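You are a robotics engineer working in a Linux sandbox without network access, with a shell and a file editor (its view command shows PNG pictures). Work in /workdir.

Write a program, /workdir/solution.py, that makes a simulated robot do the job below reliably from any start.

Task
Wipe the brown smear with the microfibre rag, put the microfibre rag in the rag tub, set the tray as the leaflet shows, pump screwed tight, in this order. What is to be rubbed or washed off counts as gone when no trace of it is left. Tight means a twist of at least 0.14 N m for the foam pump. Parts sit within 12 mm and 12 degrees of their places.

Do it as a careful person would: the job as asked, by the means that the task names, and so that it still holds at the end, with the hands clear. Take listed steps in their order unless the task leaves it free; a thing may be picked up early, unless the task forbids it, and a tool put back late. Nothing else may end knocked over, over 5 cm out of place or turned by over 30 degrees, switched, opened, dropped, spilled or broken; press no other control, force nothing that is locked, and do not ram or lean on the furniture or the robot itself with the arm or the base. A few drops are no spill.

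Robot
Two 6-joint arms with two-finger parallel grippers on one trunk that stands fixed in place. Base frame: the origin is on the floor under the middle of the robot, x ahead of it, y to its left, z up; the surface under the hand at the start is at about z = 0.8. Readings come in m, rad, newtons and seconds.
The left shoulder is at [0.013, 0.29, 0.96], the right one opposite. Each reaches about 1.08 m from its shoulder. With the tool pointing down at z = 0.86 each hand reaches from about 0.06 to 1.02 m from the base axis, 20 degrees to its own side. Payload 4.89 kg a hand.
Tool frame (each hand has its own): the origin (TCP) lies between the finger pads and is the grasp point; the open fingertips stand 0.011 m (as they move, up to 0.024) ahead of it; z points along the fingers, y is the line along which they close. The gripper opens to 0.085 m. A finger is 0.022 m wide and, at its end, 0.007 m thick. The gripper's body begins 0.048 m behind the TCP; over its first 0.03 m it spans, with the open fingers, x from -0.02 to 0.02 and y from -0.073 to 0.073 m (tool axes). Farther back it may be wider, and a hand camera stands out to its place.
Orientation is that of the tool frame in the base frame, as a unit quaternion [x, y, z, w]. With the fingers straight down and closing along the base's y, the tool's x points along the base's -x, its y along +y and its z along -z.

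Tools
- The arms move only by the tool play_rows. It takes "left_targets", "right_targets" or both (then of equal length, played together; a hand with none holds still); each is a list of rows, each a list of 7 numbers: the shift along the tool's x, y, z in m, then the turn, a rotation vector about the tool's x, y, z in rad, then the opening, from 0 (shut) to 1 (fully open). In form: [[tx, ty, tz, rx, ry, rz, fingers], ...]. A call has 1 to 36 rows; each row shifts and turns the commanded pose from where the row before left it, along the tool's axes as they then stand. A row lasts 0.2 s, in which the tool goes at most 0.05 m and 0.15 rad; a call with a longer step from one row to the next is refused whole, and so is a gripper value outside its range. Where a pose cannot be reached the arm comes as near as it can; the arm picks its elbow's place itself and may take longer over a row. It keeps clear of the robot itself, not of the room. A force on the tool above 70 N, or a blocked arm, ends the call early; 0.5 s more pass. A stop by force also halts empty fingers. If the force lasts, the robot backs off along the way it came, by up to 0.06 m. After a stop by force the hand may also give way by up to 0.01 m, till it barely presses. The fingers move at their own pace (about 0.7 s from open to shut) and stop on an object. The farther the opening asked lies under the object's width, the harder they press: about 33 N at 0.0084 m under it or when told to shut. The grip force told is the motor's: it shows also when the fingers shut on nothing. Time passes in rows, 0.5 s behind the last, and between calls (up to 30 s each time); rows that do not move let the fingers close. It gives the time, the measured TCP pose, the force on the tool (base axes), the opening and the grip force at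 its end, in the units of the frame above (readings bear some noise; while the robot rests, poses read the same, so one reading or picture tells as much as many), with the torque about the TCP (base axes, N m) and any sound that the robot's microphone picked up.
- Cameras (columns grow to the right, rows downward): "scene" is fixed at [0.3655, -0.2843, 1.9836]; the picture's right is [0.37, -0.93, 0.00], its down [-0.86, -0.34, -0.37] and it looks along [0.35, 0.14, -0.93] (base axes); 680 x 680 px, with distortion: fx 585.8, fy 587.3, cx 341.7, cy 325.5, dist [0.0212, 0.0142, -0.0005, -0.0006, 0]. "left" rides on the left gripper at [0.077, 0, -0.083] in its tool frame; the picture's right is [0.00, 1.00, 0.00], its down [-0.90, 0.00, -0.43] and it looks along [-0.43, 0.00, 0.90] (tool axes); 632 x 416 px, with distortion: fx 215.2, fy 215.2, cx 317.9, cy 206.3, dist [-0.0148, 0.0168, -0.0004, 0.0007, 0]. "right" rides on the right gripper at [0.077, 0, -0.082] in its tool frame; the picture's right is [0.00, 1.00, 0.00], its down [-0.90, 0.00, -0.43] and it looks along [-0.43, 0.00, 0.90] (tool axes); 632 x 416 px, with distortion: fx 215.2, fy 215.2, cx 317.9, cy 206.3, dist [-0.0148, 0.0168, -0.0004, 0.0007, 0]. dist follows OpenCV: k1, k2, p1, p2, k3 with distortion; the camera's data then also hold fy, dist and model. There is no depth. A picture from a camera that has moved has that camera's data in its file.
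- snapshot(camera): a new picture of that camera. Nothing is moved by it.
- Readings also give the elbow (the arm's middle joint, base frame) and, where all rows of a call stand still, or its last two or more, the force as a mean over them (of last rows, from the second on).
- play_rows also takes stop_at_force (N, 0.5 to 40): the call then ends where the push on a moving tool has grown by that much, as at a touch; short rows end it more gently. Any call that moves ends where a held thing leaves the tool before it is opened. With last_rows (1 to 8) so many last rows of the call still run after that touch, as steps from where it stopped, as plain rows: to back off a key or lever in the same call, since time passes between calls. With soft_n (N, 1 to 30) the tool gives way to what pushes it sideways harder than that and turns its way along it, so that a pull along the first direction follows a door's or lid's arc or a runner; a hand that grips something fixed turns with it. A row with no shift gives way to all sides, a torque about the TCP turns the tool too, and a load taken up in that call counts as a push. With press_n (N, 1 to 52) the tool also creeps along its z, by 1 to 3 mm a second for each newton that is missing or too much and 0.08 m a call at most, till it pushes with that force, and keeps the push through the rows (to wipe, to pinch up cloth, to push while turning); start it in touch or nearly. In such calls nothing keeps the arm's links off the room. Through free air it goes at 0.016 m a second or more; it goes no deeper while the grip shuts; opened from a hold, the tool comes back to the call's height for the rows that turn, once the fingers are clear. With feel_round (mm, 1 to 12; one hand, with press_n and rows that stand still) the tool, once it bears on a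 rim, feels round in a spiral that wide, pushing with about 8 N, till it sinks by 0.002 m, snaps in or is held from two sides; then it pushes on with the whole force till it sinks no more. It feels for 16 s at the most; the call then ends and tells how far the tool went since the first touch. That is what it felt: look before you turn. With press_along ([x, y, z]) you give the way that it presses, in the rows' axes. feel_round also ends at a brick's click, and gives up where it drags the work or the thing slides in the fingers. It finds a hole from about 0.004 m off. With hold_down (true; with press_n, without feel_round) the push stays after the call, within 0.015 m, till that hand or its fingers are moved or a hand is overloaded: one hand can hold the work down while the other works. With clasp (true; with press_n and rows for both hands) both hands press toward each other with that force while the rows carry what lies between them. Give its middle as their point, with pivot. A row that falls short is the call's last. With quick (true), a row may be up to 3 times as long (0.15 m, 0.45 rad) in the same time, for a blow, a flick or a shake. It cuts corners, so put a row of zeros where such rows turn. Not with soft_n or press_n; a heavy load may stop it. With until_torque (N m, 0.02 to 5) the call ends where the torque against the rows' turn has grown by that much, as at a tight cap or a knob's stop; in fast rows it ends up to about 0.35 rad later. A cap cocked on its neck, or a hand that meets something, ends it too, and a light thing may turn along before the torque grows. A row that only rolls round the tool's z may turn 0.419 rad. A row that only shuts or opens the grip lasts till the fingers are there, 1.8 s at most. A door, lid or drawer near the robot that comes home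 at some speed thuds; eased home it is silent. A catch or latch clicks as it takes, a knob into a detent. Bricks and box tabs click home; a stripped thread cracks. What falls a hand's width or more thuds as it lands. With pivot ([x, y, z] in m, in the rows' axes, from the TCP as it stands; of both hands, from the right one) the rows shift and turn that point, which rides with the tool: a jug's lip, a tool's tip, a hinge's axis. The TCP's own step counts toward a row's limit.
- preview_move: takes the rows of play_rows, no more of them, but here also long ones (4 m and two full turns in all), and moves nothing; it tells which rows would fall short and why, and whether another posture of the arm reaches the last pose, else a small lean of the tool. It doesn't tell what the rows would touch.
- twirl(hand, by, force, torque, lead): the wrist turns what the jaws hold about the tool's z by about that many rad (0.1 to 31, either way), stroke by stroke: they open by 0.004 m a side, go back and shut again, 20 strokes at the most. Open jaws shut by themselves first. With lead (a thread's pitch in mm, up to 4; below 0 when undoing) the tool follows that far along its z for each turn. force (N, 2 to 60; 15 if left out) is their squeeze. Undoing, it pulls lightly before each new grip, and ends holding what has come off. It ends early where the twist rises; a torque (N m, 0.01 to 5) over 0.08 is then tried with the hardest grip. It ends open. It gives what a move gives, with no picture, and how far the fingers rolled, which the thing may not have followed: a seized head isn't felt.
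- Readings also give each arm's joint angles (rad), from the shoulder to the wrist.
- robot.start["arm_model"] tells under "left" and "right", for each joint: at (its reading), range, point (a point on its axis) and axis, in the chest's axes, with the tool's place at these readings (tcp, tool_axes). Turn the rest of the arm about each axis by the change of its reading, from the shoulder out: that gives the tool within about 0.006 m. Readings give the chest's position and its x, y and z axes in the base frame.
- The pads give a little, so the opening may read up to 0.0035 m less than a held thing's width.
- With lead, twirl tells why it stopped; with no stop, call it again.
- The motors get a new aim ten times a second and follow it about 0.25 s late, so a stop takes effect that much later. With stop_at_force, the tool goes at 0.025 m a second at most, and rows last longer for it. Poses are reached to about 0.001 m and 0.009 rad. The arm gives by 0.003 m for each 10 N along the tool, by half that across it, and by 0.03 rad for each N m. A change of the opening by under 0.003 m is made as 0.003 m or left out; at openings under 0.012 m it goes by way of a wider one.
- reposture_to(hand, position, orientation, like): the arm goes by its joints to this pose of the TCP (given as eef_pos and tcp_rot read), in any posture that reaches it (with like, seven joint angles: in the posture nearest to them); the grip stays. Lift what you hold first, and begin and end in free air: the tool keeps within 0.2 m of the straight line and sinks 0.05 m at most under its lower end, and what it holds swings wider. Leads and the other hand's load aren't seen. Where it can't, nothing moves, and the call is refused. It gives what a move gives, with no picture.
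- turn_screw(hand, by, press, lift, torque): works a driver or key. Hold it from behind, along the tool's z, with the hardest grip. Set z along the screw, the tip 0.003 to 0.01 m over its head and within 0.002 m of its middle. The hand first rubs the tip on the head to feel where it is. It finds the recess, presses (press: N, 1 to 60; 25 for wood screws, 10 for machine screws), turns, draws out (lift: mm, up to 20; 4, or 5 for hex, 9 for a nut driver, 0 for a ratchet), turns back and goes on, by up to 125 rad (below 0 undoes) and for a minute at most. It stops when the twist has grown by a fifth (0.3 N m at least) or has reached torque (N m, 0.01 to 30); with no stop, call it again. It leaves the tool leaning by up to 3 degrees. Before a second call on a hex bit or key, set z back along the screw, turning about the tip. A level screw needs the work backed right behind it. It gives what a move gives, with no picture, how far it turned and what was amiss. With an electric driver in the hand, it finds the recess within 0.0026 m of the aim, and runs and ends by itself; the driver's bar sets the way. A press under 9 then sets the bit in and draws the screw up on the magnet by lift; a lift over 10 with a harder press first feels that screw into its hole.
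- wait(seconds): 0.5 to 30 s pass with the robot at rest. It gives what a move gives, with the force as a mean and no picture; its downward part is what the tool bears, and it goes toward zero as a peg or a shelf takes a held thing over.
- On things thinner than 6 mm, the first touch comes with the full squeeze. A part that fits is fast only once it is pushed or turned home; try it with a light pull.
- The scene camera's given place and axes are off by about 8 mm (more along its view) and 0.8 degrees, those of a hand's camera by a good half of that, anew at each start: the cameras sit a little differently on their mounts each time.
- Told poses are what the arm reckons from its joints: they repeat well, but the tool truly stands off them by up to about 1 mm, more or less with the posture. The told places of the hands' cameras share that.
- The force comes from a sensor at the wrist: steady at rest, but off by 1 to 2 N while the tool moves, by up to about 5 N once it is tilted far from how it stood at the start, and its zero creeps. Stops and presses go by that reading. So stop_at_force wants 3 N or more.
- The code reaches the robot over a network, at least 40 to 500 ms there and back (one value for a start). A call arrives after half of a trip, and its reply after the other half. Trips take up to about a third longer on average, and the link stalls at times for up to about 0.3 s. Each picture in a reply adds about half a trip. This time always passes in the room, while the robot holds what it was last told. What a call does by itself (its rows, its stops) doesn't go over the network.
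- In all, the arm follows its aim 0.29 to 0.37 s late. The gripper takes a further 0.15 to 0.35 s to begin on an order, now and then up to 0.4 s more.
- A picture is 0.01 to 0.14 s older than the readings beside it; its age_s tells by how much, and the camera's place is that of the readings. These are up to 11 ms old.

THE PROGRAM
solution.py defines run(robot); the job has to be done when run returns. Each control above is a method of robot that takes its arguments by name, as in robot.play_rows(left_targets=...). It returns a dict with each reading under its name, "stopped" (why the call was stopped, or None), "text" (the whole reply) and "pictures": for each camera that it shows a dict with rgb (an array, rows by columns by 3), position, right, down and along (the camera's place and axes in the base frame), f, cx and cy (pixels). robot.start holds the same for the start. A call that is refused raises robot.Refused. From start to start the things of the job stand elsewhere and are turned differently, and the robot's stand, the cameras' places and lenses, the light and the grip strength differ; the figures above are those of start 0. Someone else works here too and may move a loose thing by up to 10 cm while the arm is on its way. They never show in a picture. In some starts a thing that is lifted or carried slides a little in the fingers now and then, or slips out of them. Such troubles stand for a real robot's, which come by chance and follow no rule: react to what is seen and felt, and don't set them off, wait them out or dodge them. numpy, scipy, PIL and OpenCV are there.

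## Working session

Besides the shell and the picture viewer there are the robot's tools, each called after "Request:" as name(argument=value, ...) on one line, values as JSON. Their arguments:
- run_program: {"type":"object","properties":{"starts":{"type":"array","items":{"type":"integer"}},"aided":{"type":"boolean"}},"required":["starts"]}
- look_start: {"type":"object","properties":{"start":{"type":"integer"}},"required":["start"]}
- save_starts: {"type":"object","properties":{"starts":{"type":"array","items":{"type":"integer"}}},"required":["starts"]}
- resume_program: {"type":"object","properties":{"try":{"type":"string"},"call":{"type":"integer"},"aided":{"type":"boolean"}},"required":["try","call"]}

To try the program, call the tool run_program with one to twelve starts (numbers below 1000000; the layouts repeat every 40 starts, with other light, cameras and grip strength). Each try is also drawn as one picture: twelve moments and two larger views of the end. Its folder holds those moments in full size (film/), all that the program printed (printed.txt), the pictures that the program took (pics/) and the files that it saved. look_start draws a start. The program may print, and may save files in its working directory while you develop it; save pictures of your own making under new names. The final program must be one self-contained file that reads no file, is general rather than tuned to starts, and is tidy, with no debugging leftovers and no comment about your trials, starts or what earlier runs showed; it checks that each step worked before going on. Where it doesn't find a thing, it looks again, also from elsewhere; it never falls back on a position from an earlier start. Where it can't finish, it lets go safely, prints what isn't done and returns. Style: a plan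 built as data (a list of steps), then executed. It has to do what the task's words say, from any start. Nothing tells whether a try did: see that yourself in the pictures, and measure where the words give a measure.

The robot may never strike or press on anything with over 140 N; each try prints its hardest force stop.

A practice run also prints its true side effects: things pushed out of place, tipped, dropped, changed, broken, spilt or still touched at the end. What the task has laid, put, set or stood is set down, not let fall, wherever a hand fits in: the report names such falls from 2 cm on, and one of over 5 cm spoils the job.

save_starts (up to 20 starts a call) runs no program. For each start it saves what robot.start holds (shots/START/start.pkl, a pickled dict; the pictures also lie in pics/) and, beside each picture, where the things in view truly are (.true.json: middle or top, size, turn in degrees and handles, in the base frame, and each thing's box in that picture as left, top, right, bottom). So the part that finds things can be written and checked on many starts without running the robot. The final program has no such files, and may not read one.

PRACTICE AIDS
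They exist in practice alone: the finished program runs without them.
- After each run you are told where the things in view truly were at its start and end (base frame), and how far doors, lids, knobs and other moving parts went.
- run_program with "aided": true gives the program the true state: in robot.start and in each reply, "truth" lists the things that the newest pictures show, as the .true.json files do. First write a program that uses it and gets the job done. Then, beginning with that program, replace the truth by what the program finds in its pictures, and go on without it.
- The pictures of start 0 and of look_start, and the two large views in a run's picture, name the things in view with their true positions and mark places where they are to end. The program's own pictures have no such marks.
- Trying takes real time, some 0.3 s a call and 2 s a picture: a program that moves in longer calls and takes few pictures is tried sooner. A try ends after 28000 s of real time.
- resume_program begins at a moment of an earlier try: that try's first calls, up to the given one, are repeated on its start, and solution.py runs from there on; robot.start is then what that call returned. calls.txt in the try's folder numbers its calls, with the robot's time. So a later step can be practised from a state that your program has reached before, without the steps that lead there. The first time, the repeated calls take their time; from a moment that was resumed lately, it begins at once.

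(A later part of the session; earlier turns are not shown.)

View /workdir/v/leaf.png

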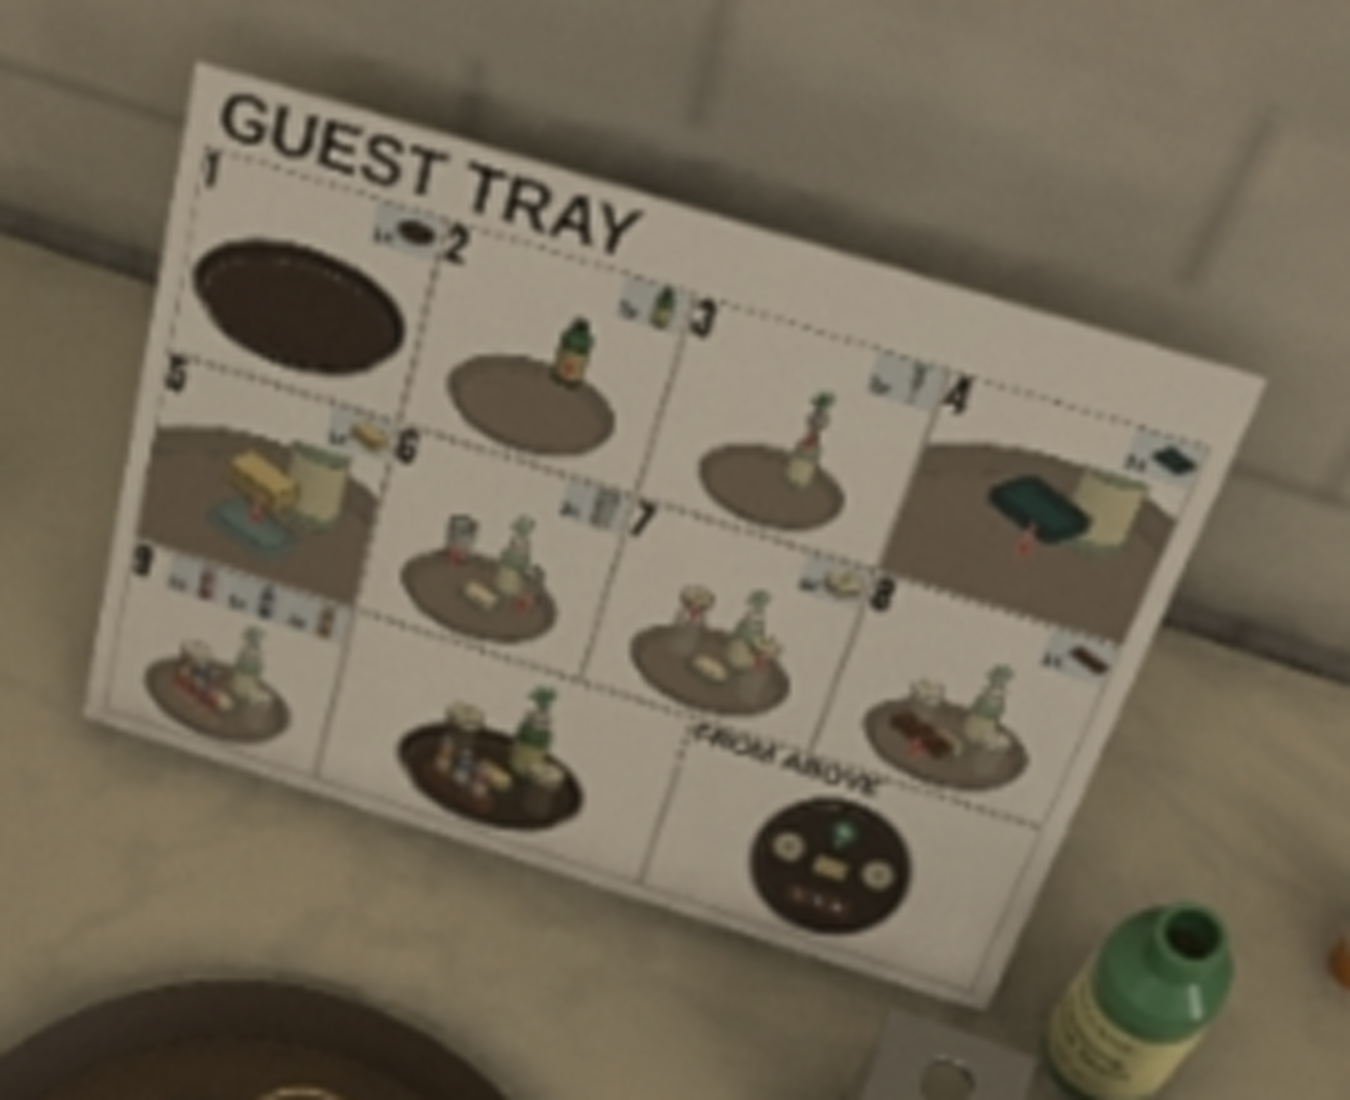

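```bash
cd /workdir; cat > truth.py <<'E'
import json,pickle,numpy as np
def things(s):
    out={}
    seen=[]
    for c in ('scene','right','left'):
        d=json.load(open(f'shots/{s}/pics/000_{c}.true.json'))
        for t in d['things']:
            key=(t['name'],tuple(t.get('centre',t.get('top'))))
            if key in seen: continue
            seen.append(key); out.setdefault(t['name'],[]).append(t)
    return out
E
python3 -c "
from truth import *
T=[things(s) for s in range(40)]
names=sorted({n for t in T for n in t})
print(names)
for n in names:
    print('==',n)
    for s,t in enumerate(T):
        print(s,' | '.join(str([x.get('centre',x.get('top')),x.get('yaw'),x.get('tilt')]+([x['size']] if n in('brown smear','tub') else [])) for x in t.get(n,[])), end=' ;; ')
    print()
"
```

```text
['body lotion miniature', 'brown smear', 'china dish', 'face gel miniature', 'foam pump', 'foam wash bottle', 'glass cover', 'guest soap', 'guest tray', 'microfibre rag', 'miniature block', 'mouth rinse miniature', 'tooth glass', 'tub']
== body lotion miniature
0 [[1.042, -0.546, 0.841], -170.0, 0] ;; 1 [[0.593, -0.47, 0.841], -34.0, 0] ;; 2 [[0.679, -0.619, 0.841], 40.0, 0] ;; 3 [[0.774, -0.169, 0.841], 100.0, 0] ;; 4 [[0.871, -0.495, 0.841], -75.0, 0] ;; 5 [[0.645, -0.505, 0.841], -68.0, 0] ;; 6 [[1.084, -0.3, 0.841], -23.0, 0] ;; 7 [[0.587, -0.257, 0.841], 47.0, 0] ;; 8 [[0.701, -0.573, 0.841], -4.0, 0] ;; 9 [[0.44, -0.409, 0.841], -138.0, 0] ;; 10 [[0.879, -0.381, 0.841], 121.0, 0] ;; 11 [[0.623, -0.642, 0.841], -5.0, 0] ;; 12 [[0.957, -0.354, 0.841], -127.0, 0] ;; 13 [[0.568, -0.479, 0.841], -8.0, 0] ;; 14 [[0.667, -0.351, 0.841], 18.0, 0] ;; 15 [[0.663, -0.512, 0.841], -122.0, 0] ;; 16 [[0.996, -0.302, 0.841], -178.0, 0] ;; 17 [[0.828, -0.411, 0.841], 74.0, 0] ;; 18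 [[0.574, -0.452, 0.841], -12.0, 0] ;; 19 [[0.84, -0.41, 0.841], 11.0, 0] ;; 20 [[0.727, -0.579, 0.841], -165.0, 0] ;; 21 [[0.674, -0.305, 0.841], -48.0, 0] ;; 22 [[0.747, -0.405, 0.841], -20.0, 0] ;; 23 [[1.101, -0.425, 0.841], 141.0, 0] ;; 24 [[0.625, -0.574, 0.841], -167.0, 0] ;; 25 [[0.818, -0.472, 0.841], -5.0, 0] ;; 26 [[0.972, -0.312, 0.841], 78.0, 0] ;; 27 [[0.58, -0.461, 0.841], -46.0, 0] ;; 28 [[0.653, -0.678, 0.841], -149.0, 0] ;; 29 [[0.654, -0.495, 0.841], 95.0, 0] ;; 30 [[0.738, -0.499, 0.841], 123.0, 0] ;; 31 [[0.952, -0.364, 0.841], -46.0, 0] ;; 32 [[0.661, -0.259, 0.841], -4.0, 0] ;; 33 [[0.641, -0.654, 0.841], -40.0, 0] ;; 34 [[0.713, -0.526, 0.841], -7.0, 0] ;; 35 [[0.779, -0.58, 0.841], 118.0, 0] ;; 36 [[0.548, -0.289, 0.841], 162.0, 0] ;; 37 [[0.811, -0.426, 0.841], -96.0, 0] ;; 38 [[0.739, -0.562, 0.841], -60.0, 0] ;; 39 [[0.805, -0.632, 0.841], 148.0, 0] ;; 
== brown smear
0 [[0.678, 0.135, 0.8], -90.0, 0, [0.17, 0.105, 0.001]] ;; 1 [[0.578, 0.185, 0.8], -90.0, 0, [0.17, 0.105, 0.001]] ;; 2 [[0.628, 0.185, 0.8], -90.0, 0, [0.17, 0.105, 0.001]] ;; 3 [[0.678, 0.285, 0.8], -90.0, 0, [0.17, 0.105, 0.001]] ;; 4 [[0.578, 0.185, 0.8], -90.0, 0, [0.17, 0.105, 0.001]] ;; 5 [[0.578, 0.185, 0.8], -90.0, 0, [0.17, 0.105, 0.001]] ;; 6 [[0.728, 0.285, 0.8], -90.0, 0, [0.17, 0.105, 0.001]] ;; 7 [[0.578, 0.285, 0.8], -90.0, 0, [0.17, 0.105, 0.001]] ;; 8 [[0.628, 0.135, 0.8], -90.0, 0, [0.17, 0.105, 0.001]] ;; 9 [[0.628, 0.185, 0.8], -90.0, 0, [0.17, 0.105, 0.001]] ;; 10 [[0.628, 0.285, 0.8], -90.0, 0, [0.17, 0.105, 0.001]] ;; 11 [[0.578, 0.185, 0.8], -90.0, 0, [0.17, 0.105, 0.001]] ;; 12 [[0.578, 0.235, 0.8], -90.0, 0, [0.17, 0.105, 0.001]] ;; 13 [[0.678, 0.185, 0.8], -90.0, 0, [0.17, 0.105, 0.001]] ;; 14 [[0.578, 0.185, 0.8], -90.0, 0, [0.17, 0.105, 0.001]] ;; 15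 [[0.578, 0.135, 0.8], -90.0, 0, [0.17, 0.105, 0.001]] ;; 16 [[0.678, 0.235, 0.8], -90.0, 0, [0.17, 0.105, 0.001]] ;; 17 [[0.578, 0.135, 0.8], -90.0, 0, [0.17, 0.105, 0.001]] ;; 18 [[0.628, 0.235, 0.8], -90.0, 0, [0.17, 0.105, 0.001]] ;; 19 [[0.628, 0.185, 0.8], -90.0, 0, [0.17, 0.105, 0.001]] ;; 20 [[0.628, 0.135, 0.8], -90.0, 0, [0.17, 0.105, 0.001]] ;; 21 [[0.578, 0.185, 0.8], -90.0, 0, [0.17, 0.105, 0.001]] ;; 22 [[0.678, 0.235, 0.8], -90.0, 0, [0.17, 0.105, 0.001]] ;; 23 [[0.678, 0.135, 0.8], -90.0, 0, [0.17, 0.105, 0.001]] ;; 24 [[0.578, 0.085, 0.8], -90.0, 0, [0.17, 0.105, 0.001]] ;; 25 [[0.678, 0.185, 0.8], -90.0, 0, [0.17, 0.105, 0.001]] ;; 26 [[0.678, 0.235, 0.8], -90.0, 0, [0.17, 0.105, 0.001]] ;; 27 [[0.578, 0.085, 0.8], -90.0, 0, [0.17, 0.105, 0.001]] ;; 28 [[0.678, 0.085, 0.8], -90.0, 0, [0.17, 0.105, 0.001]] ;; 29 [[0.628, 0.185, 0.8], -90.0, 0, [0.17, 0.105, 0.001]] ;; 30 [[0.628, 0.185, 0.8], -90.0, 0, [0.17, 0.105, 0.001]] ;; 31 [[0.578, 0.235, 0.8], -90.0, 0, [0.17, 0.105, 0.001]] ;; 32 [[0.728, 0.235, 0.8], -90.0, 0, [0.17, 0.105, 0.001]] ;; 33 [[0.678, 0.085, 0.8], -90.0, 0, [0.17, 0.105, 0.001]] ;; 34 [[0.678, 0.185, 0.8], -90.0, 0, [0.17, 0.105, 0.001]] ;; 35 [[0.678, 0.135, 0.8], -90.0, 0, [0.17, 0.105, 0.001]] ;; 36 [[0.628, 0.285, 0.8], -90.0, 0, [0.17, 0.105, 0.001]] ;; 37 [[0.678, 0.135, 0.8], -90.0, 0, [0.17, 0.105, 0.001]] ;; 38 [[0.678, 0.135, 0.8], -90.0, 0, [0.17, 0.105, 0.001]] ;; 39 [[0.678, 0.185, 0.8], -90.0, 0, [0.17, 0.105, 0.001]] ;; 
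== china dish
0 [[0.696, -0.541, 0.808], 92.0, 0] ;; 1 [[0.638, -0.655, 0.808], -125.0, 0] ;; 2 [[0.74, -0.493, 0.808], 93.0, 0] ;; 3 [[0.468, -0.346, 0.808], 116.0, 0] ;; 4 [[0.418, -0.549, 0.808], -29.0, 0] ;; 5 [[0.608, -0.335, 0.808], 137.0, 0] ;; 6 [[0.834, -0.524, 0.808], 100.0, 0] ;; 7 [[0.365, -0.323, 0.808], 82.0, 0] ;; 8 [[0.807, -0.503, 0.808], 64.0, 0] ;; 9 [[0.512, -0.495, 0.808], -7.0, 0] ;; 10 [[0.828, -0.486, 0.808], -101.0, 0] ;; 11 [[0.36, -0.449, 0.808], 39.0, 0] ;; 12 [[0.648, -0.526, 0.808], -118.0, 0] ;; 13 [[0.708, -0.36, 0.808], -91.0, 0] ;; 14 [[0.524, -0.413, 0.808], -20.0, 0] ;; 15 [[0.382, -0.465, 0.808], 77.0, 0] ;; 16 [[0.806, -0.575, 0.808], -119.0, 0] ;; 17 [[0.489, -0.47, 0.808], -62.0, 0] ;; 18 [[0.677, -0.532, 0.808], 43.0, 0] ;; 19 [[0.602, -0.394, 0.808], 174.0, 0] ;; 20 [[0.67, -0.672, 0.808], 28.0, 0] ;; 21 [[0.568, -0.58, 0.808], 161.0, 0] ;; 22 [[1.01, -0.427, 0.808], 96.0, 0] ;; 23 [[0.55, -0.556, 0.808], 23.0, 0] ;; 24 [[0.437, -0.634, 0.808], -37.0, 0] ;; 25 [[0.632, -0.648, 0.808], -67.0, 0] ;; 26 [[0.802, -0.388, 0.808], 18.0, 0] ;; 27 [[0.659, -0.611, 0.808], -149.0, 0] ;; 28 [[0.528, -0.687, 0.808], 39.0, 0] ;; 29 [[0.565, -0.575, 0.808], 95.0, 0] ;; 30 [[0.613, -0.581, 0.808], 99.0, 0] ;; 31 [[0.775, -0.376, 0.808], 175.0, 0] ;; 32 [[0.675, -0.523, 0.808], -115.0, 0] ;; 33 [[0.734, -0.505, 0.808], 84.0, 0] ;; 34 [[0.583, -0.534, 0.808], -99.0, 0] ;; 35 [[0.94, -0.649, 0.808], -17.0, 0] ;; 36 [[0.541, -0.541, 0.808], 114.0, 0] ;; 37 [[0.591, -0.603, 0.808], -69.0, 0] ;; 38 [[0.777, -0.423, 0.808], 149.0, 0] ;; 39 [[0.71, -0.443, 0.808], -97.0, 0] ;; 
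== face gel miniature
0 [[0.521, -0.405, 0.841], 45.0, 0] ;; 1 [[0.459, -0.364, 0.841], 70.0, 0] ;; 2 [[0.446, -0.502, 0.841], -28.0, 0] ;; 3 [[0.967, -0.333, 0.841], -12.0, 0] ;; 4 [[0.889, -0.329, 0.841], -83.0, 0] ;; 5 [[0.759, -0.544, 0.841], 140.0, 0] ;; 6 [[0.825, -0.239, 0.841], -70.0, 0] ;; 7 [[0.515, -0.198, 0.841], 177.0, 0] ;; 8 [[0.75, -0.342, 0.841], -11.0, 0] ;; 9 [[0.641, -0.495, 0.841], 157.0, 0] ;; 10 [[0.677, -0.263, 0.841], 90.0, 0] ;; 11 [[0.944, -0.54, 0.841], -84.0, 0] ;; 12 [[0.388, -0.451, 0.841], 54.0, 0] ;; 13 [[0.945, -0.514, 0.841], -8.0, 0] ;; 14 [[0.465, -0.288, 0.841], 5.0, 0] ;; 15 [[0.486, -0.489, 0.841], -160.0, 0] ;; 16 [[0.698, -0.255, 0.841], 68.0, 0] ;; 17 [[0.413, -0.486, 0.841], 73.0, 0] ;; 18 [[0.63, -0.242, 0.841], 82.0, 0] ;; 19 [[0.895, -0.503, 0.841], 67.0, 0] ;; 20 [[0.89, -0.436, 0.841], -28.0, 0] ;; 21 [[0.562, -0.318, 0.841], 178.0, 0] ;; 22 [[0.603, -0.256, 0.841], -36.0, 0] ;; 23 [[0.708, -0.4, 0.841], -27.0, 0] ;; 24 [[0.571, -0.511, 0.841], 62.0, 0] ;; 25 [[0.686, -0.364, 0.841], 77.0, 0] ;; 26 [[0.844, -0.459, 0.841], -170.0, 0] ;; 27 [[0.608, -0.512, 0.841], -90.0, 0] ;; 28 [[1.012, -0.465, 0.841], -115.0, 0] ;; 29 [[0.591, -0.36, 0.841], -135.0, 0] ;; 30 [[0.866, -0.515, 0.841], -11.0, 0] ;; 31 [[0.601, -0.367, 0.841], -96.0, 0] ;; 32 [[0.602, -0.296, 0.841], -45.0, 0] ;; 33 [[0.558, -0.462, 0.841], -75.0, 0] ;; 34 [[0.697, -0.341, 0.841], -124.0, 0] ;; 35 [[0.616, -0.342, 0.841], 79.0, 0] ;; 36 [[0.647, -0.386, 0.841], -117.0, 0] ;; 37 [[0.824, -0.507, 0.841], 8.0, 0] ;; 38 [[0.801, -0.519, 0.841], 78.0, 0] ;; 39 [[0.501, -0.337, 0.841], -30.0, 0] ;; 
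== foam pump
0 [[0.802, -0.525, 0.811], -30.0, 78] ;; 1 [[0.918, -0.502, 0.811], 82.0, 78] ;; 2 [[0.758, -0.493, 0.819], -25.0, 90] ;; 3 [[0.799, -0.322, 0.817], 176.0, 93] ;; 4 [[0.666, -0.361, 0.811], -122.0, 78] ;; 5 [[0.631, -0.564, 0.811], -91.0, 78] ;; 6 [[0.748, -0.34, 0.811], -43.0, 78] ;; 7 [[0.704, -0.386, 0.811], 126.0, 78] ;; 8 [[0.545, -0.373, 0.811], -61.0, 78] ;; 9 [[0.523, -0.35, 0.811], -24.0, 78] ;; 10 [[0.514, -0.278, 0.811], -32.0, 78] ;; 11 [[0.906, -0.397, 0.811], 86.0, 78] ;; 12 [[0.792, -0.252, 0.893], 27.0, 6] ;; 13 [[1.002, -0.393, 0.811], 24.0, 78] ;; 14 [[0.904, -0.539, 0.811], 57.0, 78] ;; 15 [[0.771, -0.454, 0.817], 21.0, 93] ;; 16 [[0.91, -0.381, 0.811], -63.0, 78] ;; 17 [[0.694, -0.367, 0.83], 81.0, 96] ;; 18 [[0.684, -0.322, 0.817], -113.0, 93] ;; 19 [[0.935, -0.371, 0.811], 65.0, 78] ;; 20 [[0.841, -0.538, 0.811], -112.0, 78] ;; 21 [[0.807, -0.329, 0.819], 135.0, 93] ;; 22 [[0.81, -0.318, 0.835], 46.0, 99] ;; 23 [[0.869, -0.505, 0.811], 39.0, 78] ;; 24 [[0.744, -0.531, 0.811], -82.0, 78] ;; 25 [[0.661, -0.531, 0.817], 20.0, 93] ;; 26 [[0.77, -0.329, 0.813], 10.0, 83] ;; 27 [[0.797, -0.387, 0.826], 0.0, 93] ;; 28 [[0.942, -0.568, 0.817], 176.0, 93] ;; 29 [[0.907, -0.519, 0.811], 167.0, 78] ;; 30 [[0.521, -0.459, 0.811], -26.0, 78] ;; 31 [[0.585, -0.382, 0.817], -63.0, 93] ;; 32 [[0.869, -0.328, 0.817], 37.0, 93] ;; 33 [[0.745, -0.726, 0.811], -5.0, 78] ;; 34 [[0.996, -0.404, 0.811], 117.0, 78] ;; 35 [[0.719, -0.674, 0.811], 34.0, 78] ;; 36 [[0.94, -0.299, 0.811], 51.0, 78] ;; 37 [[0.761, -0.667, 0.811], -84.0, 78] ;; 38 [[0.833, -0.656, 0.811], -63.0, 78] ;; 39 [[0.724, -0.349, 0.826], 125.0, 93] ;; 
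== foam wash bottle
0 [[0.959, -0.454, 0.862], -127.0, 0] ;; 1 [[0.785, -0.438, 0.862], 43.0, 0] ;; 2 [[0.828, -0.518, 0.862], -109.0, 0] ;; 3 [[0.7, -0.457, 0.862], -80.0, 0] ;; 4 [[0.667, -0.492, 0.862], 81.0, 0] ;; 5 [[0.926, -0.409, 0.862], 95.0, 0] ;; 6 [[0.556, -0.281, 0.862], -28.0, 0] ;; 7 [[0.785, -0.407, 0.862], 97.0, 0] ;; 8 [[0.68, -0.68, 0.862], -72.0, 0] ;; 9 [[0.784, -0.415, 0.862], 164.0, 0] ;; 10 [[0.683, -0.445, 0.862], 36.0, 0] ;; 11 [[0.655, -0.546, 0.862], -150.0, 0] ;; 12 [[0.65, -0.387, 0.862], -172.0, 0] ;; 13 [[0.787, -0.472, 0.862], -18.0, 0] ;; 14 [[0.682, -0.453, 0.862], -113.0, 0] ;; 15 [[0.615, -0.373, 0.862], 154.0, 0] ;; 16 [[0.79, -0.286, 0.862], 36.0, 0] ;; 17 [[0.739, -0.483, 0.862], -147.0, 0] ;; 18 [[0.818, -0.401, 0.862], 48.0, 0] ;; 19 [[0.671, -0.622, 0.862], -122.0, 0] ;; 20 [[0.74, -0.37, 0.862], -19.0, 0] ;; 21 [[0.789, -0.526, 0.862], -12.0, 0] ;; 22 [[0.838, -0.454, 0.862], -27.0, 0] ;; 23 [[0.945, -0.476, 0.862], -3.0, 0] ;; 24 [[0.337, -0.519, 0.862], 162.0, 0] ;; 25 [[1.04, -0.379, 0.862], 168.0, 0] ;; 26 [[0.544, -0.493, 0.862], -54.0, 0] ;; 27 [[0.412, -0.551, 0.862], -42.0, 0] ;; 28 [[1.014, -0.535, 0.862], 68.0, 0] ;; 29 [[0.814, -0.414, 0.862], 77.0, 0] ;; 30 [[0.763, -0.595, 0.862], 85.0, 0] ;; 31 [[0.691, -0.302, 0.862], -3.0, 0] ;; 32 [[0.791, -0.355, 0.862], 15.0, 0] ;; 33 [[0.934, -0.593, 0.862], -60.0, 0] ;; 34 [[0.891, -0.467, 0.862], 91.0, 0] ;; 35 [[0.982, -0.484, 0.862], -75.0, 0] ;; 36 [[0.84, -0.437, 0.862], -60.0, 0] ;; 37 [[1.004, -0.408, 0.862], 143.0, 0] ;; 38 [[1.064, -0.579, 0.862], 122.0, 0] ;; 39 [[0.824, -0.463, 0.862], 101.0, 0] ;; 
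== glass cover
0 [[0.793, 0.135, 0.808], -66.0, 0] | [[0.687, 0.145, 0.808], -147.0, 0] ;; 1 [[0.586, 0.151, 0.808], -25.0, 0] | [[0.916, 0.2, 0.808], -31.0, 0] ;; 2 [[0.642, 0.154, 0.808], 104.0, 0] | [[0.7, 0.243, 0.808], -5.0, 0] ;; 3 [[0.813, 0.324, 0.808], 8.0, 0] | [[0.878, 0.129, 0.808], -83.0, 0] ;; 4 [[0.644, 0.155, 0.808], 146.0, 0] | [[0.63, 0.255, 0.808], -179.0, 0] ;; 5 [[0.559, 0.149, 0.808], -16.0, 0] | [[0.677, 0.138, 0.808], 136.0, 0] ;; 6 [[0.856, 0.214, 0.808], -97.0, 0] | [[0.754, 0.25, 0.808], 56.0, 0] ;; 7 [[0.658, 0.245, 0.808], -67.0, 0] | [[0.56, 0.345, 0.808], 61.0, 0] ;; 8 [[0.797, 0.135, 0.808], 26.0, 0] | [[0.686, 0.11, 0.808], -158.0, 0] ;; 9 [[0.879, 0.173, 0.808], -82.0, 0] | [[0.555, 0.146, 0.808], 98.0, 0] ;; 10 [[0.713, 0.242, 0.808], 78.0, 0] | [[0.8, 0.249, 0.808], 4.0, 0] ;; 11 [[0.531, 0.154, 0.808], -156.0, 0] | [[0.69, 0.18, 0.808], -160.0, 0] ;; 12 [[0.583, 0.203, 0.808], -132.0, 0] | [[0.81, 0.307, 0.808], -69.0, 0] ;; 13 [[0.895, 0.157, 0.808], -163.0, 0] | [[0.706, 0.098, 0.808], -23.0, 0] ;; 14 [[0.518, 0.136, 0.808], 128.0, 0] | [[0.622, 0.272, 0.808], -103.0, 0] ;; 15 [[0.905, 0.115, 0.808], -164.0, 0] | [[0.67, 0.127, 0.808], -129.0, 0] ;; 16 [[0.769, 0.202, 0.808], -10.0, 0] | [[0.901, 0.217, 0.808], -89.0, 0] ;; 17 [[0.615, 0.123, 0.808], -83.0, 0] | [[0.755, 0.098, 0.808], 57.0, 0] ;; 18 [[0.593, 0.216, 0.808], -87.0, 0] | [[0.946, 0.275, 0.808], -91.0, 0] ;; 19 [[0.597, 0.122, 0.808], -83.0, 0] | [[0.598, 0.221, 0.808], 121.0, 0] ;; 20 [[0.823, 0.045, 0.808], 91.0, 0] | [[0.694, 0.13, 0.808], 62.0, 0] ;; 21 [[0.852, 0.166, 0.808], -73.0, 0] | [[0.539, 0.141, 0.808], -137.0, 0] ;; 22 [[0.653, 0.212, 0.808], -17.0, 0] | [[0.914, 0.267, 0.808], 180.0, 0] ;; 23 [[0.726, 0.14, 0.808], -122.0, 0] | [[0.828, 0.187, 0.808], -127.0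, 0] ;; 24 [[0.767, 0.152, 0.808], -77.0, 0] | [[0.56, 0.13, 0.808], 172.0, 0] ;; 25 [[0.744, 0.212, 0.808], 93.0, 0] | [[0.7, 0.113, 0.808], -25.0, 0] ;; 26 [[0.792, 0.233, 0.808], -93.0, 0] | [[0.684, 0.235, 0.808], -71.0, 0] ;; 27 [[0.624, 0.015, 0.808], -59.0, 0] | [[0.533, 0.102, 0.808], -86.0, 0] ;; 28 [[0.778, 0.007, 0.808], -114.0, 0] | [[0.708, 0.149, 0.808], -127.0, 0] ;; 29 [[0.595, 0.152, 0.808], 171.0, 0] | [[0.692, 0.159, 0.808], 20.0, 0] ;; 30 [[0.649, 0.152, 0.808], -136.0, 0] | [[0.817, 0.283, 0.808], -167.0, 0] ;; 31 [[0.489, 0.259, 0.808], 44.0, 0] | [[0.722, 0.275, 0.808], 170.0, 0] ;; 32 [[0.83, 0.237, 0.808], 100.0, 0] | [[1.013, 0.295, 0.808], -167.0, 0] ;; 33 [[0.662, 0.12, 0.808], 148.0, 0] | [[0.751, 0.066, 0.808], 87.0, 0] ;; 34 [[0.802, 0.094, 0.808], 13.0, 0] | [[0.708, 0.115, 0.808], 29.0, 0] ;; 35 [[0.775, 0.095, 0.808], -103.0, 0] | [[0.865, 0.109, 0.808], -4.0, 0] ;; 36 [[0.929, 0.28, 0.808], -113.0, 0] | [[0.571, 0.224, 0.808], -169.0, 0] ;; 37 [[0.84, 0.102, 0.808], -161.0, 0] | [[0.707, 0.179, 0.808], 13.0, 0] ;; 38 [[0.963, 0.238, 0.808], 165.0, 0] | [[0.823, 0.094, 0.808], -68.0, 0] ;; 39 [[0.622, 0.142, 0.808], -108.0, 0] | [[0.77, 0.226, 0.808], -104.0, 0] ;; 
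== guest soap
0 [[0.724, -0.677, 0.811], 68.0, 0] ;; 1 [[0.789, -0.586, 0.811], -134.0, 0] ;; 2 [[0.888, -0.422, 0.811], -54.0, 0] ;; 3 [[0.9, -0.443, 0.811], -115.0, 0] ;; 4 [[0.627, -0.285, 0.811], -7.0, 0] ;; 5 [[0.912, -0.54, 0.811], -58.0, 0] ;; 6 [[0.972, -0.396, 0.811], -163.0, 0] ;; 7 [[0.879, -0.47, 0.811], -115.0, 0] ;; 8 [[0.964, -0.542, 0.811], 33.0, 0] ;; 9 [[0.986, -0.452, 0.811], 4.0, 0] ;; 10 [[0.971, -0.352, 0.811], 162.0, 0] ;; 11 [[0.767, -0.48, 0.811], -61.0, 0] ;; 12 [[0.614, -0.264, 0.811], -148.0, 0] ;; 13 [[0.787, -0.316, 0.811], -162.0, 0] ;; 14 [[0.775, -0.501, 0.811], 46.0, 0] ;; 15 [[0.8, -0.584, 0.811], 97.0, 0] ;; 16 [[0.565, -0.48, 0.811], 46.0, 0] ;; 17 [[0.85, -0.557, 0.811], -144.0, 0] ;; 18 [[0.811, -0.598, 0.811], 44.0, 0] ;; 19 [[0.987, -0.501, 0.811], -115.0, 0] ;; 20 [[0.803, -0.468, 0.811], 160.0, 0] ;; 21 [[0.371, -0.436, 0.811], -176.0, 0] ;; 22 [[0.561, -0.371, 0.811], -143.0, 0] ;; 23 [[0.67, -0.704, 0.811], 80.0, 0] ;; 24 [[0.905, -0.489, 0.811], -142.0, 0] ;; 25 [[0.868, -0.542, 0.811], 159.0, 0] ;; 26 [[0.707, -0.522, 0.811], -159.0, 0] ;; 27 [[0.854, -0.612, 0.811], 133.0, 0] ;; 28 [[0.839, -0.566, 0.811], -124.0, 0] ;; 29 [[0.782, -0.586, 0.811], 46.0, 0] ;; 30 [[0.94, -0.431, 0.811], 21.0, 0] ;; 31 [[0.785, -0.534, 0.811], -12.0, 0] ;; 32 [[0.997, -0.351, 0.811], -3.0, 0] ;; 33 [[0.866, -0.704, 0.811], -33.0, 0] ;; 34 [[0.838, -0.646, 0.811], 87.0, 0] ;; 35 [[0.72, -0.404, 0.811], -166.0, 0] ;; 36 [[0.638, -0.234, 0.811], 33.0, 0] ;; 37 [[0.936, -0.517, 0.811], -47.0, 0] ;; 38 [[0.659, -0.504, 0.811], 38.0, 0] ;; 39 [[0.989, -0.537, 0.811], -163.0, 0] ;; 
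== guest tray
0 [[0.7, -0.151, 0.812], -89.0, 0] ;; 1 [[0.668, -0.097, 0.812], -90.0, 0] ;; 2 [[0.613, -0.137, 0.812], -93.0, 0] ;; 3 [[0.635, 0.086, 0.812], -102.0, 0] ;; 4 [[0.644, -0.087, 0.812], -93.0, 0] ;; 5 [[0.556, -0.109, 0.812], -88.0, 0] ;; 6 [[0.81, -0.016, 0.812], -83.0, 0] ;; 7 [[0.583, 0.014, 0.812], -91.0, 0] ;; 8 [[0.699, -0.138, 0.812], -87.0, 0] ;; 9 [[0.603, -0.103, 0.812], -88.0, 0] ;; 10 [[0.724, -0.014, 0.812], -92.0, 0] ;; 11 [[0.668, -0.104, 0.812], -97.0, 0] ;; 12 [[0.636, -0.044, 0.812], -91.0, 0] ;; 13 [[0.633, -0.11, 0.812], -90.0, 0] ;; 14 [[0.66, -0.104, 0.812], -93.0, 0] ;; 15 [[0.592, -0.125, 0.812], -93.0, 0] ;; 16 [[0.701, -0.034, 0.812], -82.0, 0] ;; 17 [[0.616, -0.152, 0.812], -94.0, 0] ;; 18 [[0.713, -0.05, 0.812], -90.0, 0] ;; 19 [[0.713, -0.1, 0.812], -90.0, 0] ;; 20 [[0.703, -0.16, 0.812], -88.0, 0] ;; 21 [[0.663, -0.11, 0.812], -89.0, 0] ;; 22 [[0.703, -0.032, 0.812], -84.0, 0] ;; 23 [[0.738, -0.148, 0.812], -97.0, 0] ;; 24 [[0.629, -0.185, 0.812], -92.0, 0] ;; 25 [[0.761, -0.116, 0.812], -88.0, 0] ;; 26 [[0.758, -0.026, 0.812], -95.0, 0] ;; 27 [[0.535, -0.206, 0.812], -89.0, 0] ;; 28 [[0.759, -0.213, 0.812], -88.0, 0] ;; 29 [[0.716, -0.068, 0.812], -92.0, 0] ;; 30 [[0.716, -0.081, 0.812], -91.0, 0] ;; 31 [[0.671, -0.04, 0.812], -88.0, 0] ;; 32 [[0.783, -0.037, 0.812], -88.0, 0] ;; 33 [[0.728, -0.216, 0.812], -91.0, 0] ;; 34 [[0.776, -0.12, 0.812], -88.0, 0] ;; 35 [[0.692, -0.146, 0.812], -91.0, 0] ;; 36 [[0.709, -0.001, 0.812], -87.0, 0] ;; 37 [[0.712, -0.166, 0.812], -85.0, 0] ;; 38 [[0.69, -0.152, 0.812], -102.0, 0] ;; 39 [[0.725, -0.097, 0.812], -91.0, 0] ;; 
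== microfibre rag
0 [[0.696, -0.151, 0.807], None, None] ;; 1 [[0.664, -0.097, 0.807], None, None] ;; 2 [[0.609, -0.137, 0.807], None, None] ;; 3 [[0.631, 0.087, 0.807], None, None] ;; 4 [[0.64, -0.086, 0.807], None, None] ;; 5 [[0.552, -0.109, 0.807], None, None] ;; 6 [[0.806, -0.016, 0.807], None, None] ;; 7 [[0.579, 0.014, 0.807], None, None] ;; 8 [[0.695, -0.138, 0.807], None, None] ;; 9 [[0.599, -0.103, 0.807], None, None] ;; 10 [[0.72, -0.014, 0.807], None, None] ;; 11 [[0.664, -0.103, 0.807], None, None] ;; 12 [[0.632, -0.044, 0.807], None, None] ;; 13 [[0.629, -0.11, 0.807], None, None] ;; 14 [[0.656, -0.103, 0.807], None, None] ;; 15 [[0.588, -0.125, 0.807], None, None] ;; 16 [[0.697, -0.035, 0.807], None, None] ;; 17 [[0.613, -0.152, 0.807], None, None] ;; 18 [[0.709, -0.05, 0.807], None, None] ;; 19 [[0.709, -0.1, 0.807], None, None] ;; 20 [[0.699, -0.16, 0.807], None, None] ;; 21 [[0.659, -0.11, 0.807], None, None] ;; 22 [[0.699, -0.033, 0.807], None, None] ;; 23 [[0.734, -0.148, 0.807], None, None] ;; 24 [[0.625, -0.185, 0.807], None, None] ;; 25 [[0.757, -0.116, 0.807], None, None] ;; 26 [[0.754, -0.026, 0.807], None, None] ;; 27 [[0.531, -0.206, 0.807], None, None] ;; 28 [[0.755, -0.213, 0.807], None, None] ;; 29 [[0.712, -0.067, 0.807], None, None] ;; 30 [[0.712, -0.081, 0.807], None, None] ;; 31 [[0.667, -0.04, 0.807], None, None] ;; 32 [[0.779, -0.037, 0.807], None, None] ;; 33 [[0.724, -0.216, 0.807], None, None] ;; 34 [[0.772, -0.12, 0.807], None, None] ;; 35 [[0.688, -0.146, 0.807], None, None] ;; 36 [[0.705, -0.001, 0.807], None, None] ;; 37 [[0.708, -0.166, 0.807], None, None] ;; 38 [[0.686, -0.151, 0.807], None, None] ;; 39 [[0.721, -0.097, 0.807], None, None] ;; 
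== miniature block
0 [[0.699, -0.393, 0.812], -114.0, 0] ;; 1 [[0.589, -0.347, 0.812], 84.0, 0] ;; 2 [[0.529, -0.404, 0.812], 138.0, 0] ;; 3 [[0.614, -0.232, 0.812], 7.0, 0] ;; 4 [[0.396, -0.418, 0.812], -16.0, 0] ;; 5 [[0.479, -0.411, 0.812], -97.0, 0] ;; 6 [[0.712, -0.501, 0.812], -170.0, 0] ;; 7 [[0.59, -0.402, 0.812], 82.0, 0] ;; 8 [[0.656, -0.47, 0.812], 155.0, 0] ;; 9 [[0.649, -0.377, 0.812], -105.0, 0] ;; 10 [[0.545, -0.532, 0.812], 116.0, 0] ;; 11 [[0.528, -0.372, 0.812], 36.0, 0] ;; 12 [[0.453, -0.318, 0.812], 78.0, 0] ;; 13 [[0.51, -0.342, 0.812], 150.0, 0] ;; 14 [[0.674, -0.592, 0.812], -94.0, 0] ;; 15 [[0.637, -0.62, 0.812], -163.0, 0] ;; 16 [[0.533, -0.344, 0.812], -71.0, 0] ;; 17 [[0.648, -0.574, 0.812], -169.0, 0] ;; 18 [[0.495, -0.358, 0.812], 69.0, 0] ;; 19 [[0.467, -0.267, 0.812], -149.0, 0] ;; 20 [[0.537, -0.417, 0.812], -133.0, 0] ;; 21 [[0.59, -0.418, 0.812], -62.0, 0] ;; 22 [[0.437, -0.219, 0.812], -49.0, 0] ;; 23 [[0.595, -0.435, 0.812], -18.0, 0] ;; 24 [[0.688, -0.69, 0.812], -142.0, 0] ;; 25 [[0.973, -0.522, 0.812], -80.0, 0] ;; 26 [[0.613, -0.38, 0.812], -26.0, 0] ;; 27 [[0.4, -0.437, 0.812], -20.0, 0] ;; 28 [[0.73, -0.432, 0.812], -175.0, 0] ;; 29 [[0.474, -0.325, 0.812], -50.0, 0] ;; 30 [[0.693, -0.361, 0.812], 57.0, 0] ;; 31 [[0.454, -0.273, 0.812], 35.0, 0] ;; 32 [[0.855, -0.431, 0.812], -3.0, 0] ;; 33 [[0.456, -0.409, 0.812], -27.0, 0] ;; 34 [[0.603, -0.377, 0.812], 52.0, 0] ;; 35 [[0.663, -0.541, 0.812], 26.0, 0] ;; 36 [[0.479, -0.413, 0.812], -45.0, 0] ;; 37 [[0.45, -0.341, 0.812], -179.0, 0] ;; 38 [[0.606, -0.393, 0.812], -158.0, 0] ;; 39 [[0.695, -0.324, 0.812], -143.0, 0] ;; 
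== mouth rinse miniature
0 [[0.891, -0.455, 0.841], 96.0, 0] ;; 1 [[0.615, -0.558, 0.841], -105.0, 0] ;; 2 [[0.897, -0.574, 0.841], -127.0, 0] ;; 3 [[0.684, -0.368, 0.841], -101.0, 0] ;; 4 [[0.562, -0.569, 0.841], -107.0, 0] ;; 5 [[0.756, -0.447, 0.841], -99.0, 0] ;; 6 [[0.69, -0.236, 0.841], -77.0, 0] ;; 7 [[0.439, -0.265, 0.841], -111.0, 0] ;; 8 [[0.439, -0.456, 0.841], -62.0, 0] ;; 9 [[0.628, -0.613, 0.841], -161.0, 0] ;; 10 [[0.38, -0.252, 0.841], -110.0, 0] ;; 11 [[0.868, -0.468, 0.841], 83.0, 0] ;; 12 [[0.862, -0.436, 0.841], -89.0, 0] ;; 13 [[0.705, -0.594, 0.841], 178.0, 0] ;; 14 [[0.846, -0.364, 0.841], 108.0, 0] ;; 15 [[0.493, -0.323, 0.841], -15.0, 0] ;; 16 [[0.645, -0.285, 0.841], 62.0, 0] ;; 17 [[0.585, -0.42, 0.841], -165.0, 0] ;; 18 [[0.92, -0.306, 0.841], -159.0, 0] ;; 19 [[0.495, -0.477, 0.841], 123.0, 0] ;; 20 [[0.794, -0.624, 0.841], -19.0, 0] ;; 21 [[0.682, -0.396, 0.841], -161.0, 0] ;; 22 [[0.777, -0.543, 0.841], 10.0, 0] ;; 23 [[0.795, -0.384, 0.841], -73.0, 0] ;; 24 [[0.59, -0.44, 0.841], -90.0, 0] ;; 25 [[0.594, -0.431, 0.841], 16.0, 0] ;; 26 [[0.932, -0.364, 0.841], 53.0, 0] ;; 27 [[0.707, -0.532, 0.841], 53.0, 0] ;; 28 [[0.529, -0.386, 0.841], 103.0, 0] ;; 29 [[1.005, -0.434, 0.841], -179.0, 0] ;; 30 [[0.618, -0.502, 0.841], -143.0, 0] ;; 31 [[0.583, -0.467, 0.841], -145.0, 0] ;; 32 [[1.007, -0.462, 0.841], 20.0, 0] ;; 33 [[0.797, -0.452, 0.841], 100.0, 0] ;; 34 [[0.799, -0.337, 0.841], 156.0, 0] ;; 35 [[0.464, -0.229, 0.841], 10.0, 0] ;; 36 [[0.793, -0.316, 0.841], -41.0, 0] ;; 37 [[0.883, -0.642, 0.841], 17.0, 0] ;; 38 [[0.638, -0.626, 0.841], 135.0, 0] ;; 39 [[0.989, -0.405, 0.841], -24.0, 0] ;; 
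== tooth glass
0 [[0.884, 0.131, 0.843], -58.0, 0] | [[0.99, 0.126, 0.843], 9.0, 0] ;; 1 [[0.738, 0.109, 0.843], -78.0, 0] | [[0.687, 0.196, 0.843], 169.0, 0] ;; 2 [[0.863, 0.17, 0.843], -21.0, 0] | [[0.847, 0.282, 0.843], -173.0, 0] ;; 3 [[1.037, 0.301, 0.843], 113.0, 0] | [[0.909, 0.321, 0.843], -77.0, 0] ;; 4 [[0.756, 0.159, 0.843], 94.0, 0] | [[0.934, 0.204, 0.843], -78.0, 0] ;; 5 [[0.794, 0.123, 0.843], -15.0, 0] | [[0.858, 0.229, 0.843], -53.0, 0] ;; 6 [[0.934, 0.262, 0.843], -96.0, 0] | [[1.016, 0.389, 0.843], 23.0, 0] ;; 7 [[0.779, 0.25, 0.843], 174.0, 0] | [[0.721, 0.362, 0.843], 6.0, 0] ;; 8 [[0.928, 0.14, 0.843], -13.0, 0] | [[0.684, 0.196, 0.843], -179.0, 0] ;; 9 [[0.753, 0.188, 0.843], -178.0, 0] | [[0.654, 0.215, 0.843], 166.0, 0] ;; 10 [[0.592, 0.215, 0.843], 64.0, 0] | [[0.93, 0.292, 0.843], -33.0, 0] ;; 11 [[0.803, 0.173, 0.843], 123.0, 0] | [[0.898, 0.209, 0.843], 92.0, 0] ;; 12 [[0.701, 0.214, 0.843], -3.0, 0] | [[0.896, 0.255, 0.843], 163.0, 0] ;; 13 [[0.845, 0.032, 0.843], 155.0, 0] | [[0.612, 0.174, 0.843], 92.0, 0] ;; 14 [[0.712, 0.135, 0.843], 166.0, 0] | [[0.795, 0.271, 0.843], -175.0, 0] ;; 15 [[0.542, 0.16, 0.843], -53.0, 0] | [[0.806, 0.059, 0.843], 76.0, 0] ;; 16 [[0.622, 0.205, 0.843], 136.0, 0] | [[0.919, 0.29, 0.843], 4.0, 0] ;; 17 [[0.823, 0.192, 0.843], -89.0, 0] | [[0.876, 0.101, 0.843], -92.0, 0] ;; 18 [[0.787, 0.189, 0.843], 4.0, 0] | [[0.757, 0.267, 0.843], -87.0, 0] ;; 19 [[0.81, 0.17, 0.843], 2.0, 0] | [[0.908, 0.175, 0.843], 95.0, 0] ;; 20 [[0.837, 0.153, 0.843], 146.0, 0] | [[0.571, 0.099, 0.843], 119.0, 0] ;; 21 [[0.729, 0.117, 0.843], -40.0, 0] | [[0.765, 0.259, 0.843], 57.0, 0] ;; 22 [[0.832, 0.27, 0.843], -125.0, 0] | [[0.652, 0.299, 0.843], -62.0, 0] ;; 23 [[0.847, 0.07, 0.843], -101.0, 0] | [[0.921, 0.157, 0.843], -99.0, 0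] ;; 24 [[0.696, 0.052, 0.843], -77.0, 0] | [[0.841, 0.073, 0.843], -1.0, 0] ;; 25 [[0.834, 0.211, 0.843], 171.0, 0] | [[0.898, 0.104, 0.843], -65.0, 0] ;; 26 [[0.921, 0.38, 0.843], -53.0, 0] | [[0.891, 0.278, 0.843], -70.0, 0] ;; 27 [[0.752, -0.008, 0.843], 55.0, 0] | [[0.83, 0.102, 0.843], 39.0, 0] ;; 28 [[0.679, 0.045, 0.843], -43.0, 0] | [[0.929, 0.127, 0.843], 3.0, 0] ;; 29 [[0.942, 0.176, 0.843], 122.0, 0] | [[0.842, 0.213, 0.843], -93.0, 0] ;; 30 [[0.556, 0.215, 0.843], -170.0, 0] | [[0.921, 0.139, 0.843], 141.0, 0] ;; 31 [[0.603, 0.178, 0.843], 105.0, 0] | [[0.882, 0.189, 0.843], -103.0, 0] ;; 32 [[0.71, 0.212, 0.843], 71.0, 0] | [[0.923, 0.301, 0.843], -90.0, 0] ;; 33 [[0.817, 0.15, 0.843], 157.0, 0] | [[1.018, 0.142, 0.843], 37.0, 0] ;; 34 [[0.899, 0.115, 0.843], 71.0, 0] | [[0.787, 0.268, 0.843], 15.0, 0] ;; 35 [[0.589, 0.107, 0.843], -42.0, 0] | [[0.974, 0.114, 0.843], -117.0, 0] ;; 36 [[0.818, 0.326, 0.843], -61.0, 0] | [[0.663, 0.218, 0.843], -30.0, 0] ;; 37 [[0.983, 0.203, 0.843], -132.0, 0] | [[0.61, 0.056, 0.843], 166.0, 0] ;; 38 [[0.655, 0.114, 0.843], -77.0, 0] | [[0.739, 0.127, 0.843], -171.0, 0] ;; 39 [[0.887, 0.232, 0.843], 173.0, 0] | [[0.82, 0.109, 0.843], 174.0, 0] ;; 
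== tub
0 [[0.733, 0.368, 0.804], -75.0, None, [0.134, 0.214]] ;; 1 [[0.729, 0.362, 0.804], -89.0, None, [0.134, 0.214]] ;; 2 [[0.65, 0.436, 0.804], -58.0, None, [0.134, 0.214]] ;; 3 [[0.724, 0.477, 0.804], -89.0, None, [0.134, 0.214]] ;; 4 [[0.64, 0.397, 0.804], -92.0, None, [0.134, 0.214]] ;; 5 [[0.742, 0.39, 0.804], -98.0, None, [0.134, 0.214]] ;; 6 [[0.826, 0.439, 0.804], -95.0, None, [0.134, 0.214]] ;; 7 [[0.64, 0.533, 0.804], -78.0, None, [0.134, 0.214]] ;; 8 [[0.677, 0.371, 0.804], -72.0, None, [0.134, 0.214]] ;; 9 [[0.694, 0.392, 0.804], -92.0, None, [0.134, 0.214]] ;; 10 [[0.687, 0.418, 0.804], -86.0, None, [0.134, 0.214]] ;; 11 [[0.767, 0.387, 0.804], -90.0, None, [0.134, 0.214]] ;; 12 [[0.61, 0.461, 0.804], -119.0, None, [0.134, 0.214]] ;; 13 [[0.867, 0.355, 0.804], -78.0, None, [0.134, 0.214]] ;; 14 [[0.588, 0.433, 0.804], -72.0, None, [0.134, 0.214]] ;; 15 [[0.596, 0.351, 0.804], -113.0, None, [0.134, 0.214]] ;; 16 [[0.814, 0.457, 0.804], -118.0, None, [0.134, 0.214]] ;; 17 [[0.74, 0.361, 0.804], -56.0, None, [0.134, 0.214]] ;; 18 [[0.675, 0.418, 0.804], -105.0, None, [0.134, 0.214]] ;; 19 [[0.826, 0.301, 0.804], -93.0, None, [0.134, 0.214]] ;; 20 [[0.787, 0.359, 0.804], -106.0, None, [0.134, 0.214]] ;; 21 [[0.552, 0.368, 0.804], -124.0, None, [0.134, 0.214]] ;; 22 [[0.655, 0.451, 0.804], -78.0, None, [0.134, 0.214]] ;; 23 [[0.711, 0.354, 0.804], -105.0, None, [0.134, 0.214]] ;; 24 [[0.688, 0.309, 0.804], -104.0, None, [0.134, 0.214]] ;; 25 [[0.772, 0.395, 0.804], -99.0, None, [0.134, 0.214]] ;; 26 [[0.712, 0.468, 0.804], -63.0, None, [0.134, 0.214]] ;; 27 [[0.716, 0.306, 0.804], -73.0, None, [0.134, 0.214]] ;; 28 [[0.73, 0.307, 0.804], -76.0, None, [0.134, 0.214]] ;; 29 [[0.626, 0.303, 0.804], -83.0, None, [0.134, 0.214]] ;; 30 [[0.61, 0.399, 0.804], -96.0,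 None, [0.134, 0.214]] ;; 31 [[0.599, 0.465, 0.804], -106.0, None, [0.134, 0.214]] ;; 32 [[0.761, 0.469, 0.804], -57.0, None, [0.134, 0.214]] ;; 33 [[0.831, 0.294, 0.804], -91.0, None, [0.134, 0.214]] ;; 34 [[0.702, 0.428, 0.804], -98.0, None, [0.134, 0.214]] ;; 35 [[0.694, 0.323, 0.804], -54.0, None, [0.134, 0.214]] ;; 36 [[0.846, 0.475, 0.804], -94.0, None, [0.134, 0.214]] ;; 37 [[0.816, 0.367, 0.804], -86.0, None, [0.134, 0.214]] ;; 38 [[0.701, 0.383, 0.804], -97.0, None, [0.134, 0.214]] ;; 39 [[0.877, 0.381, 0.804], -86.0, None, [0.134, 0.214]] ;; 
```

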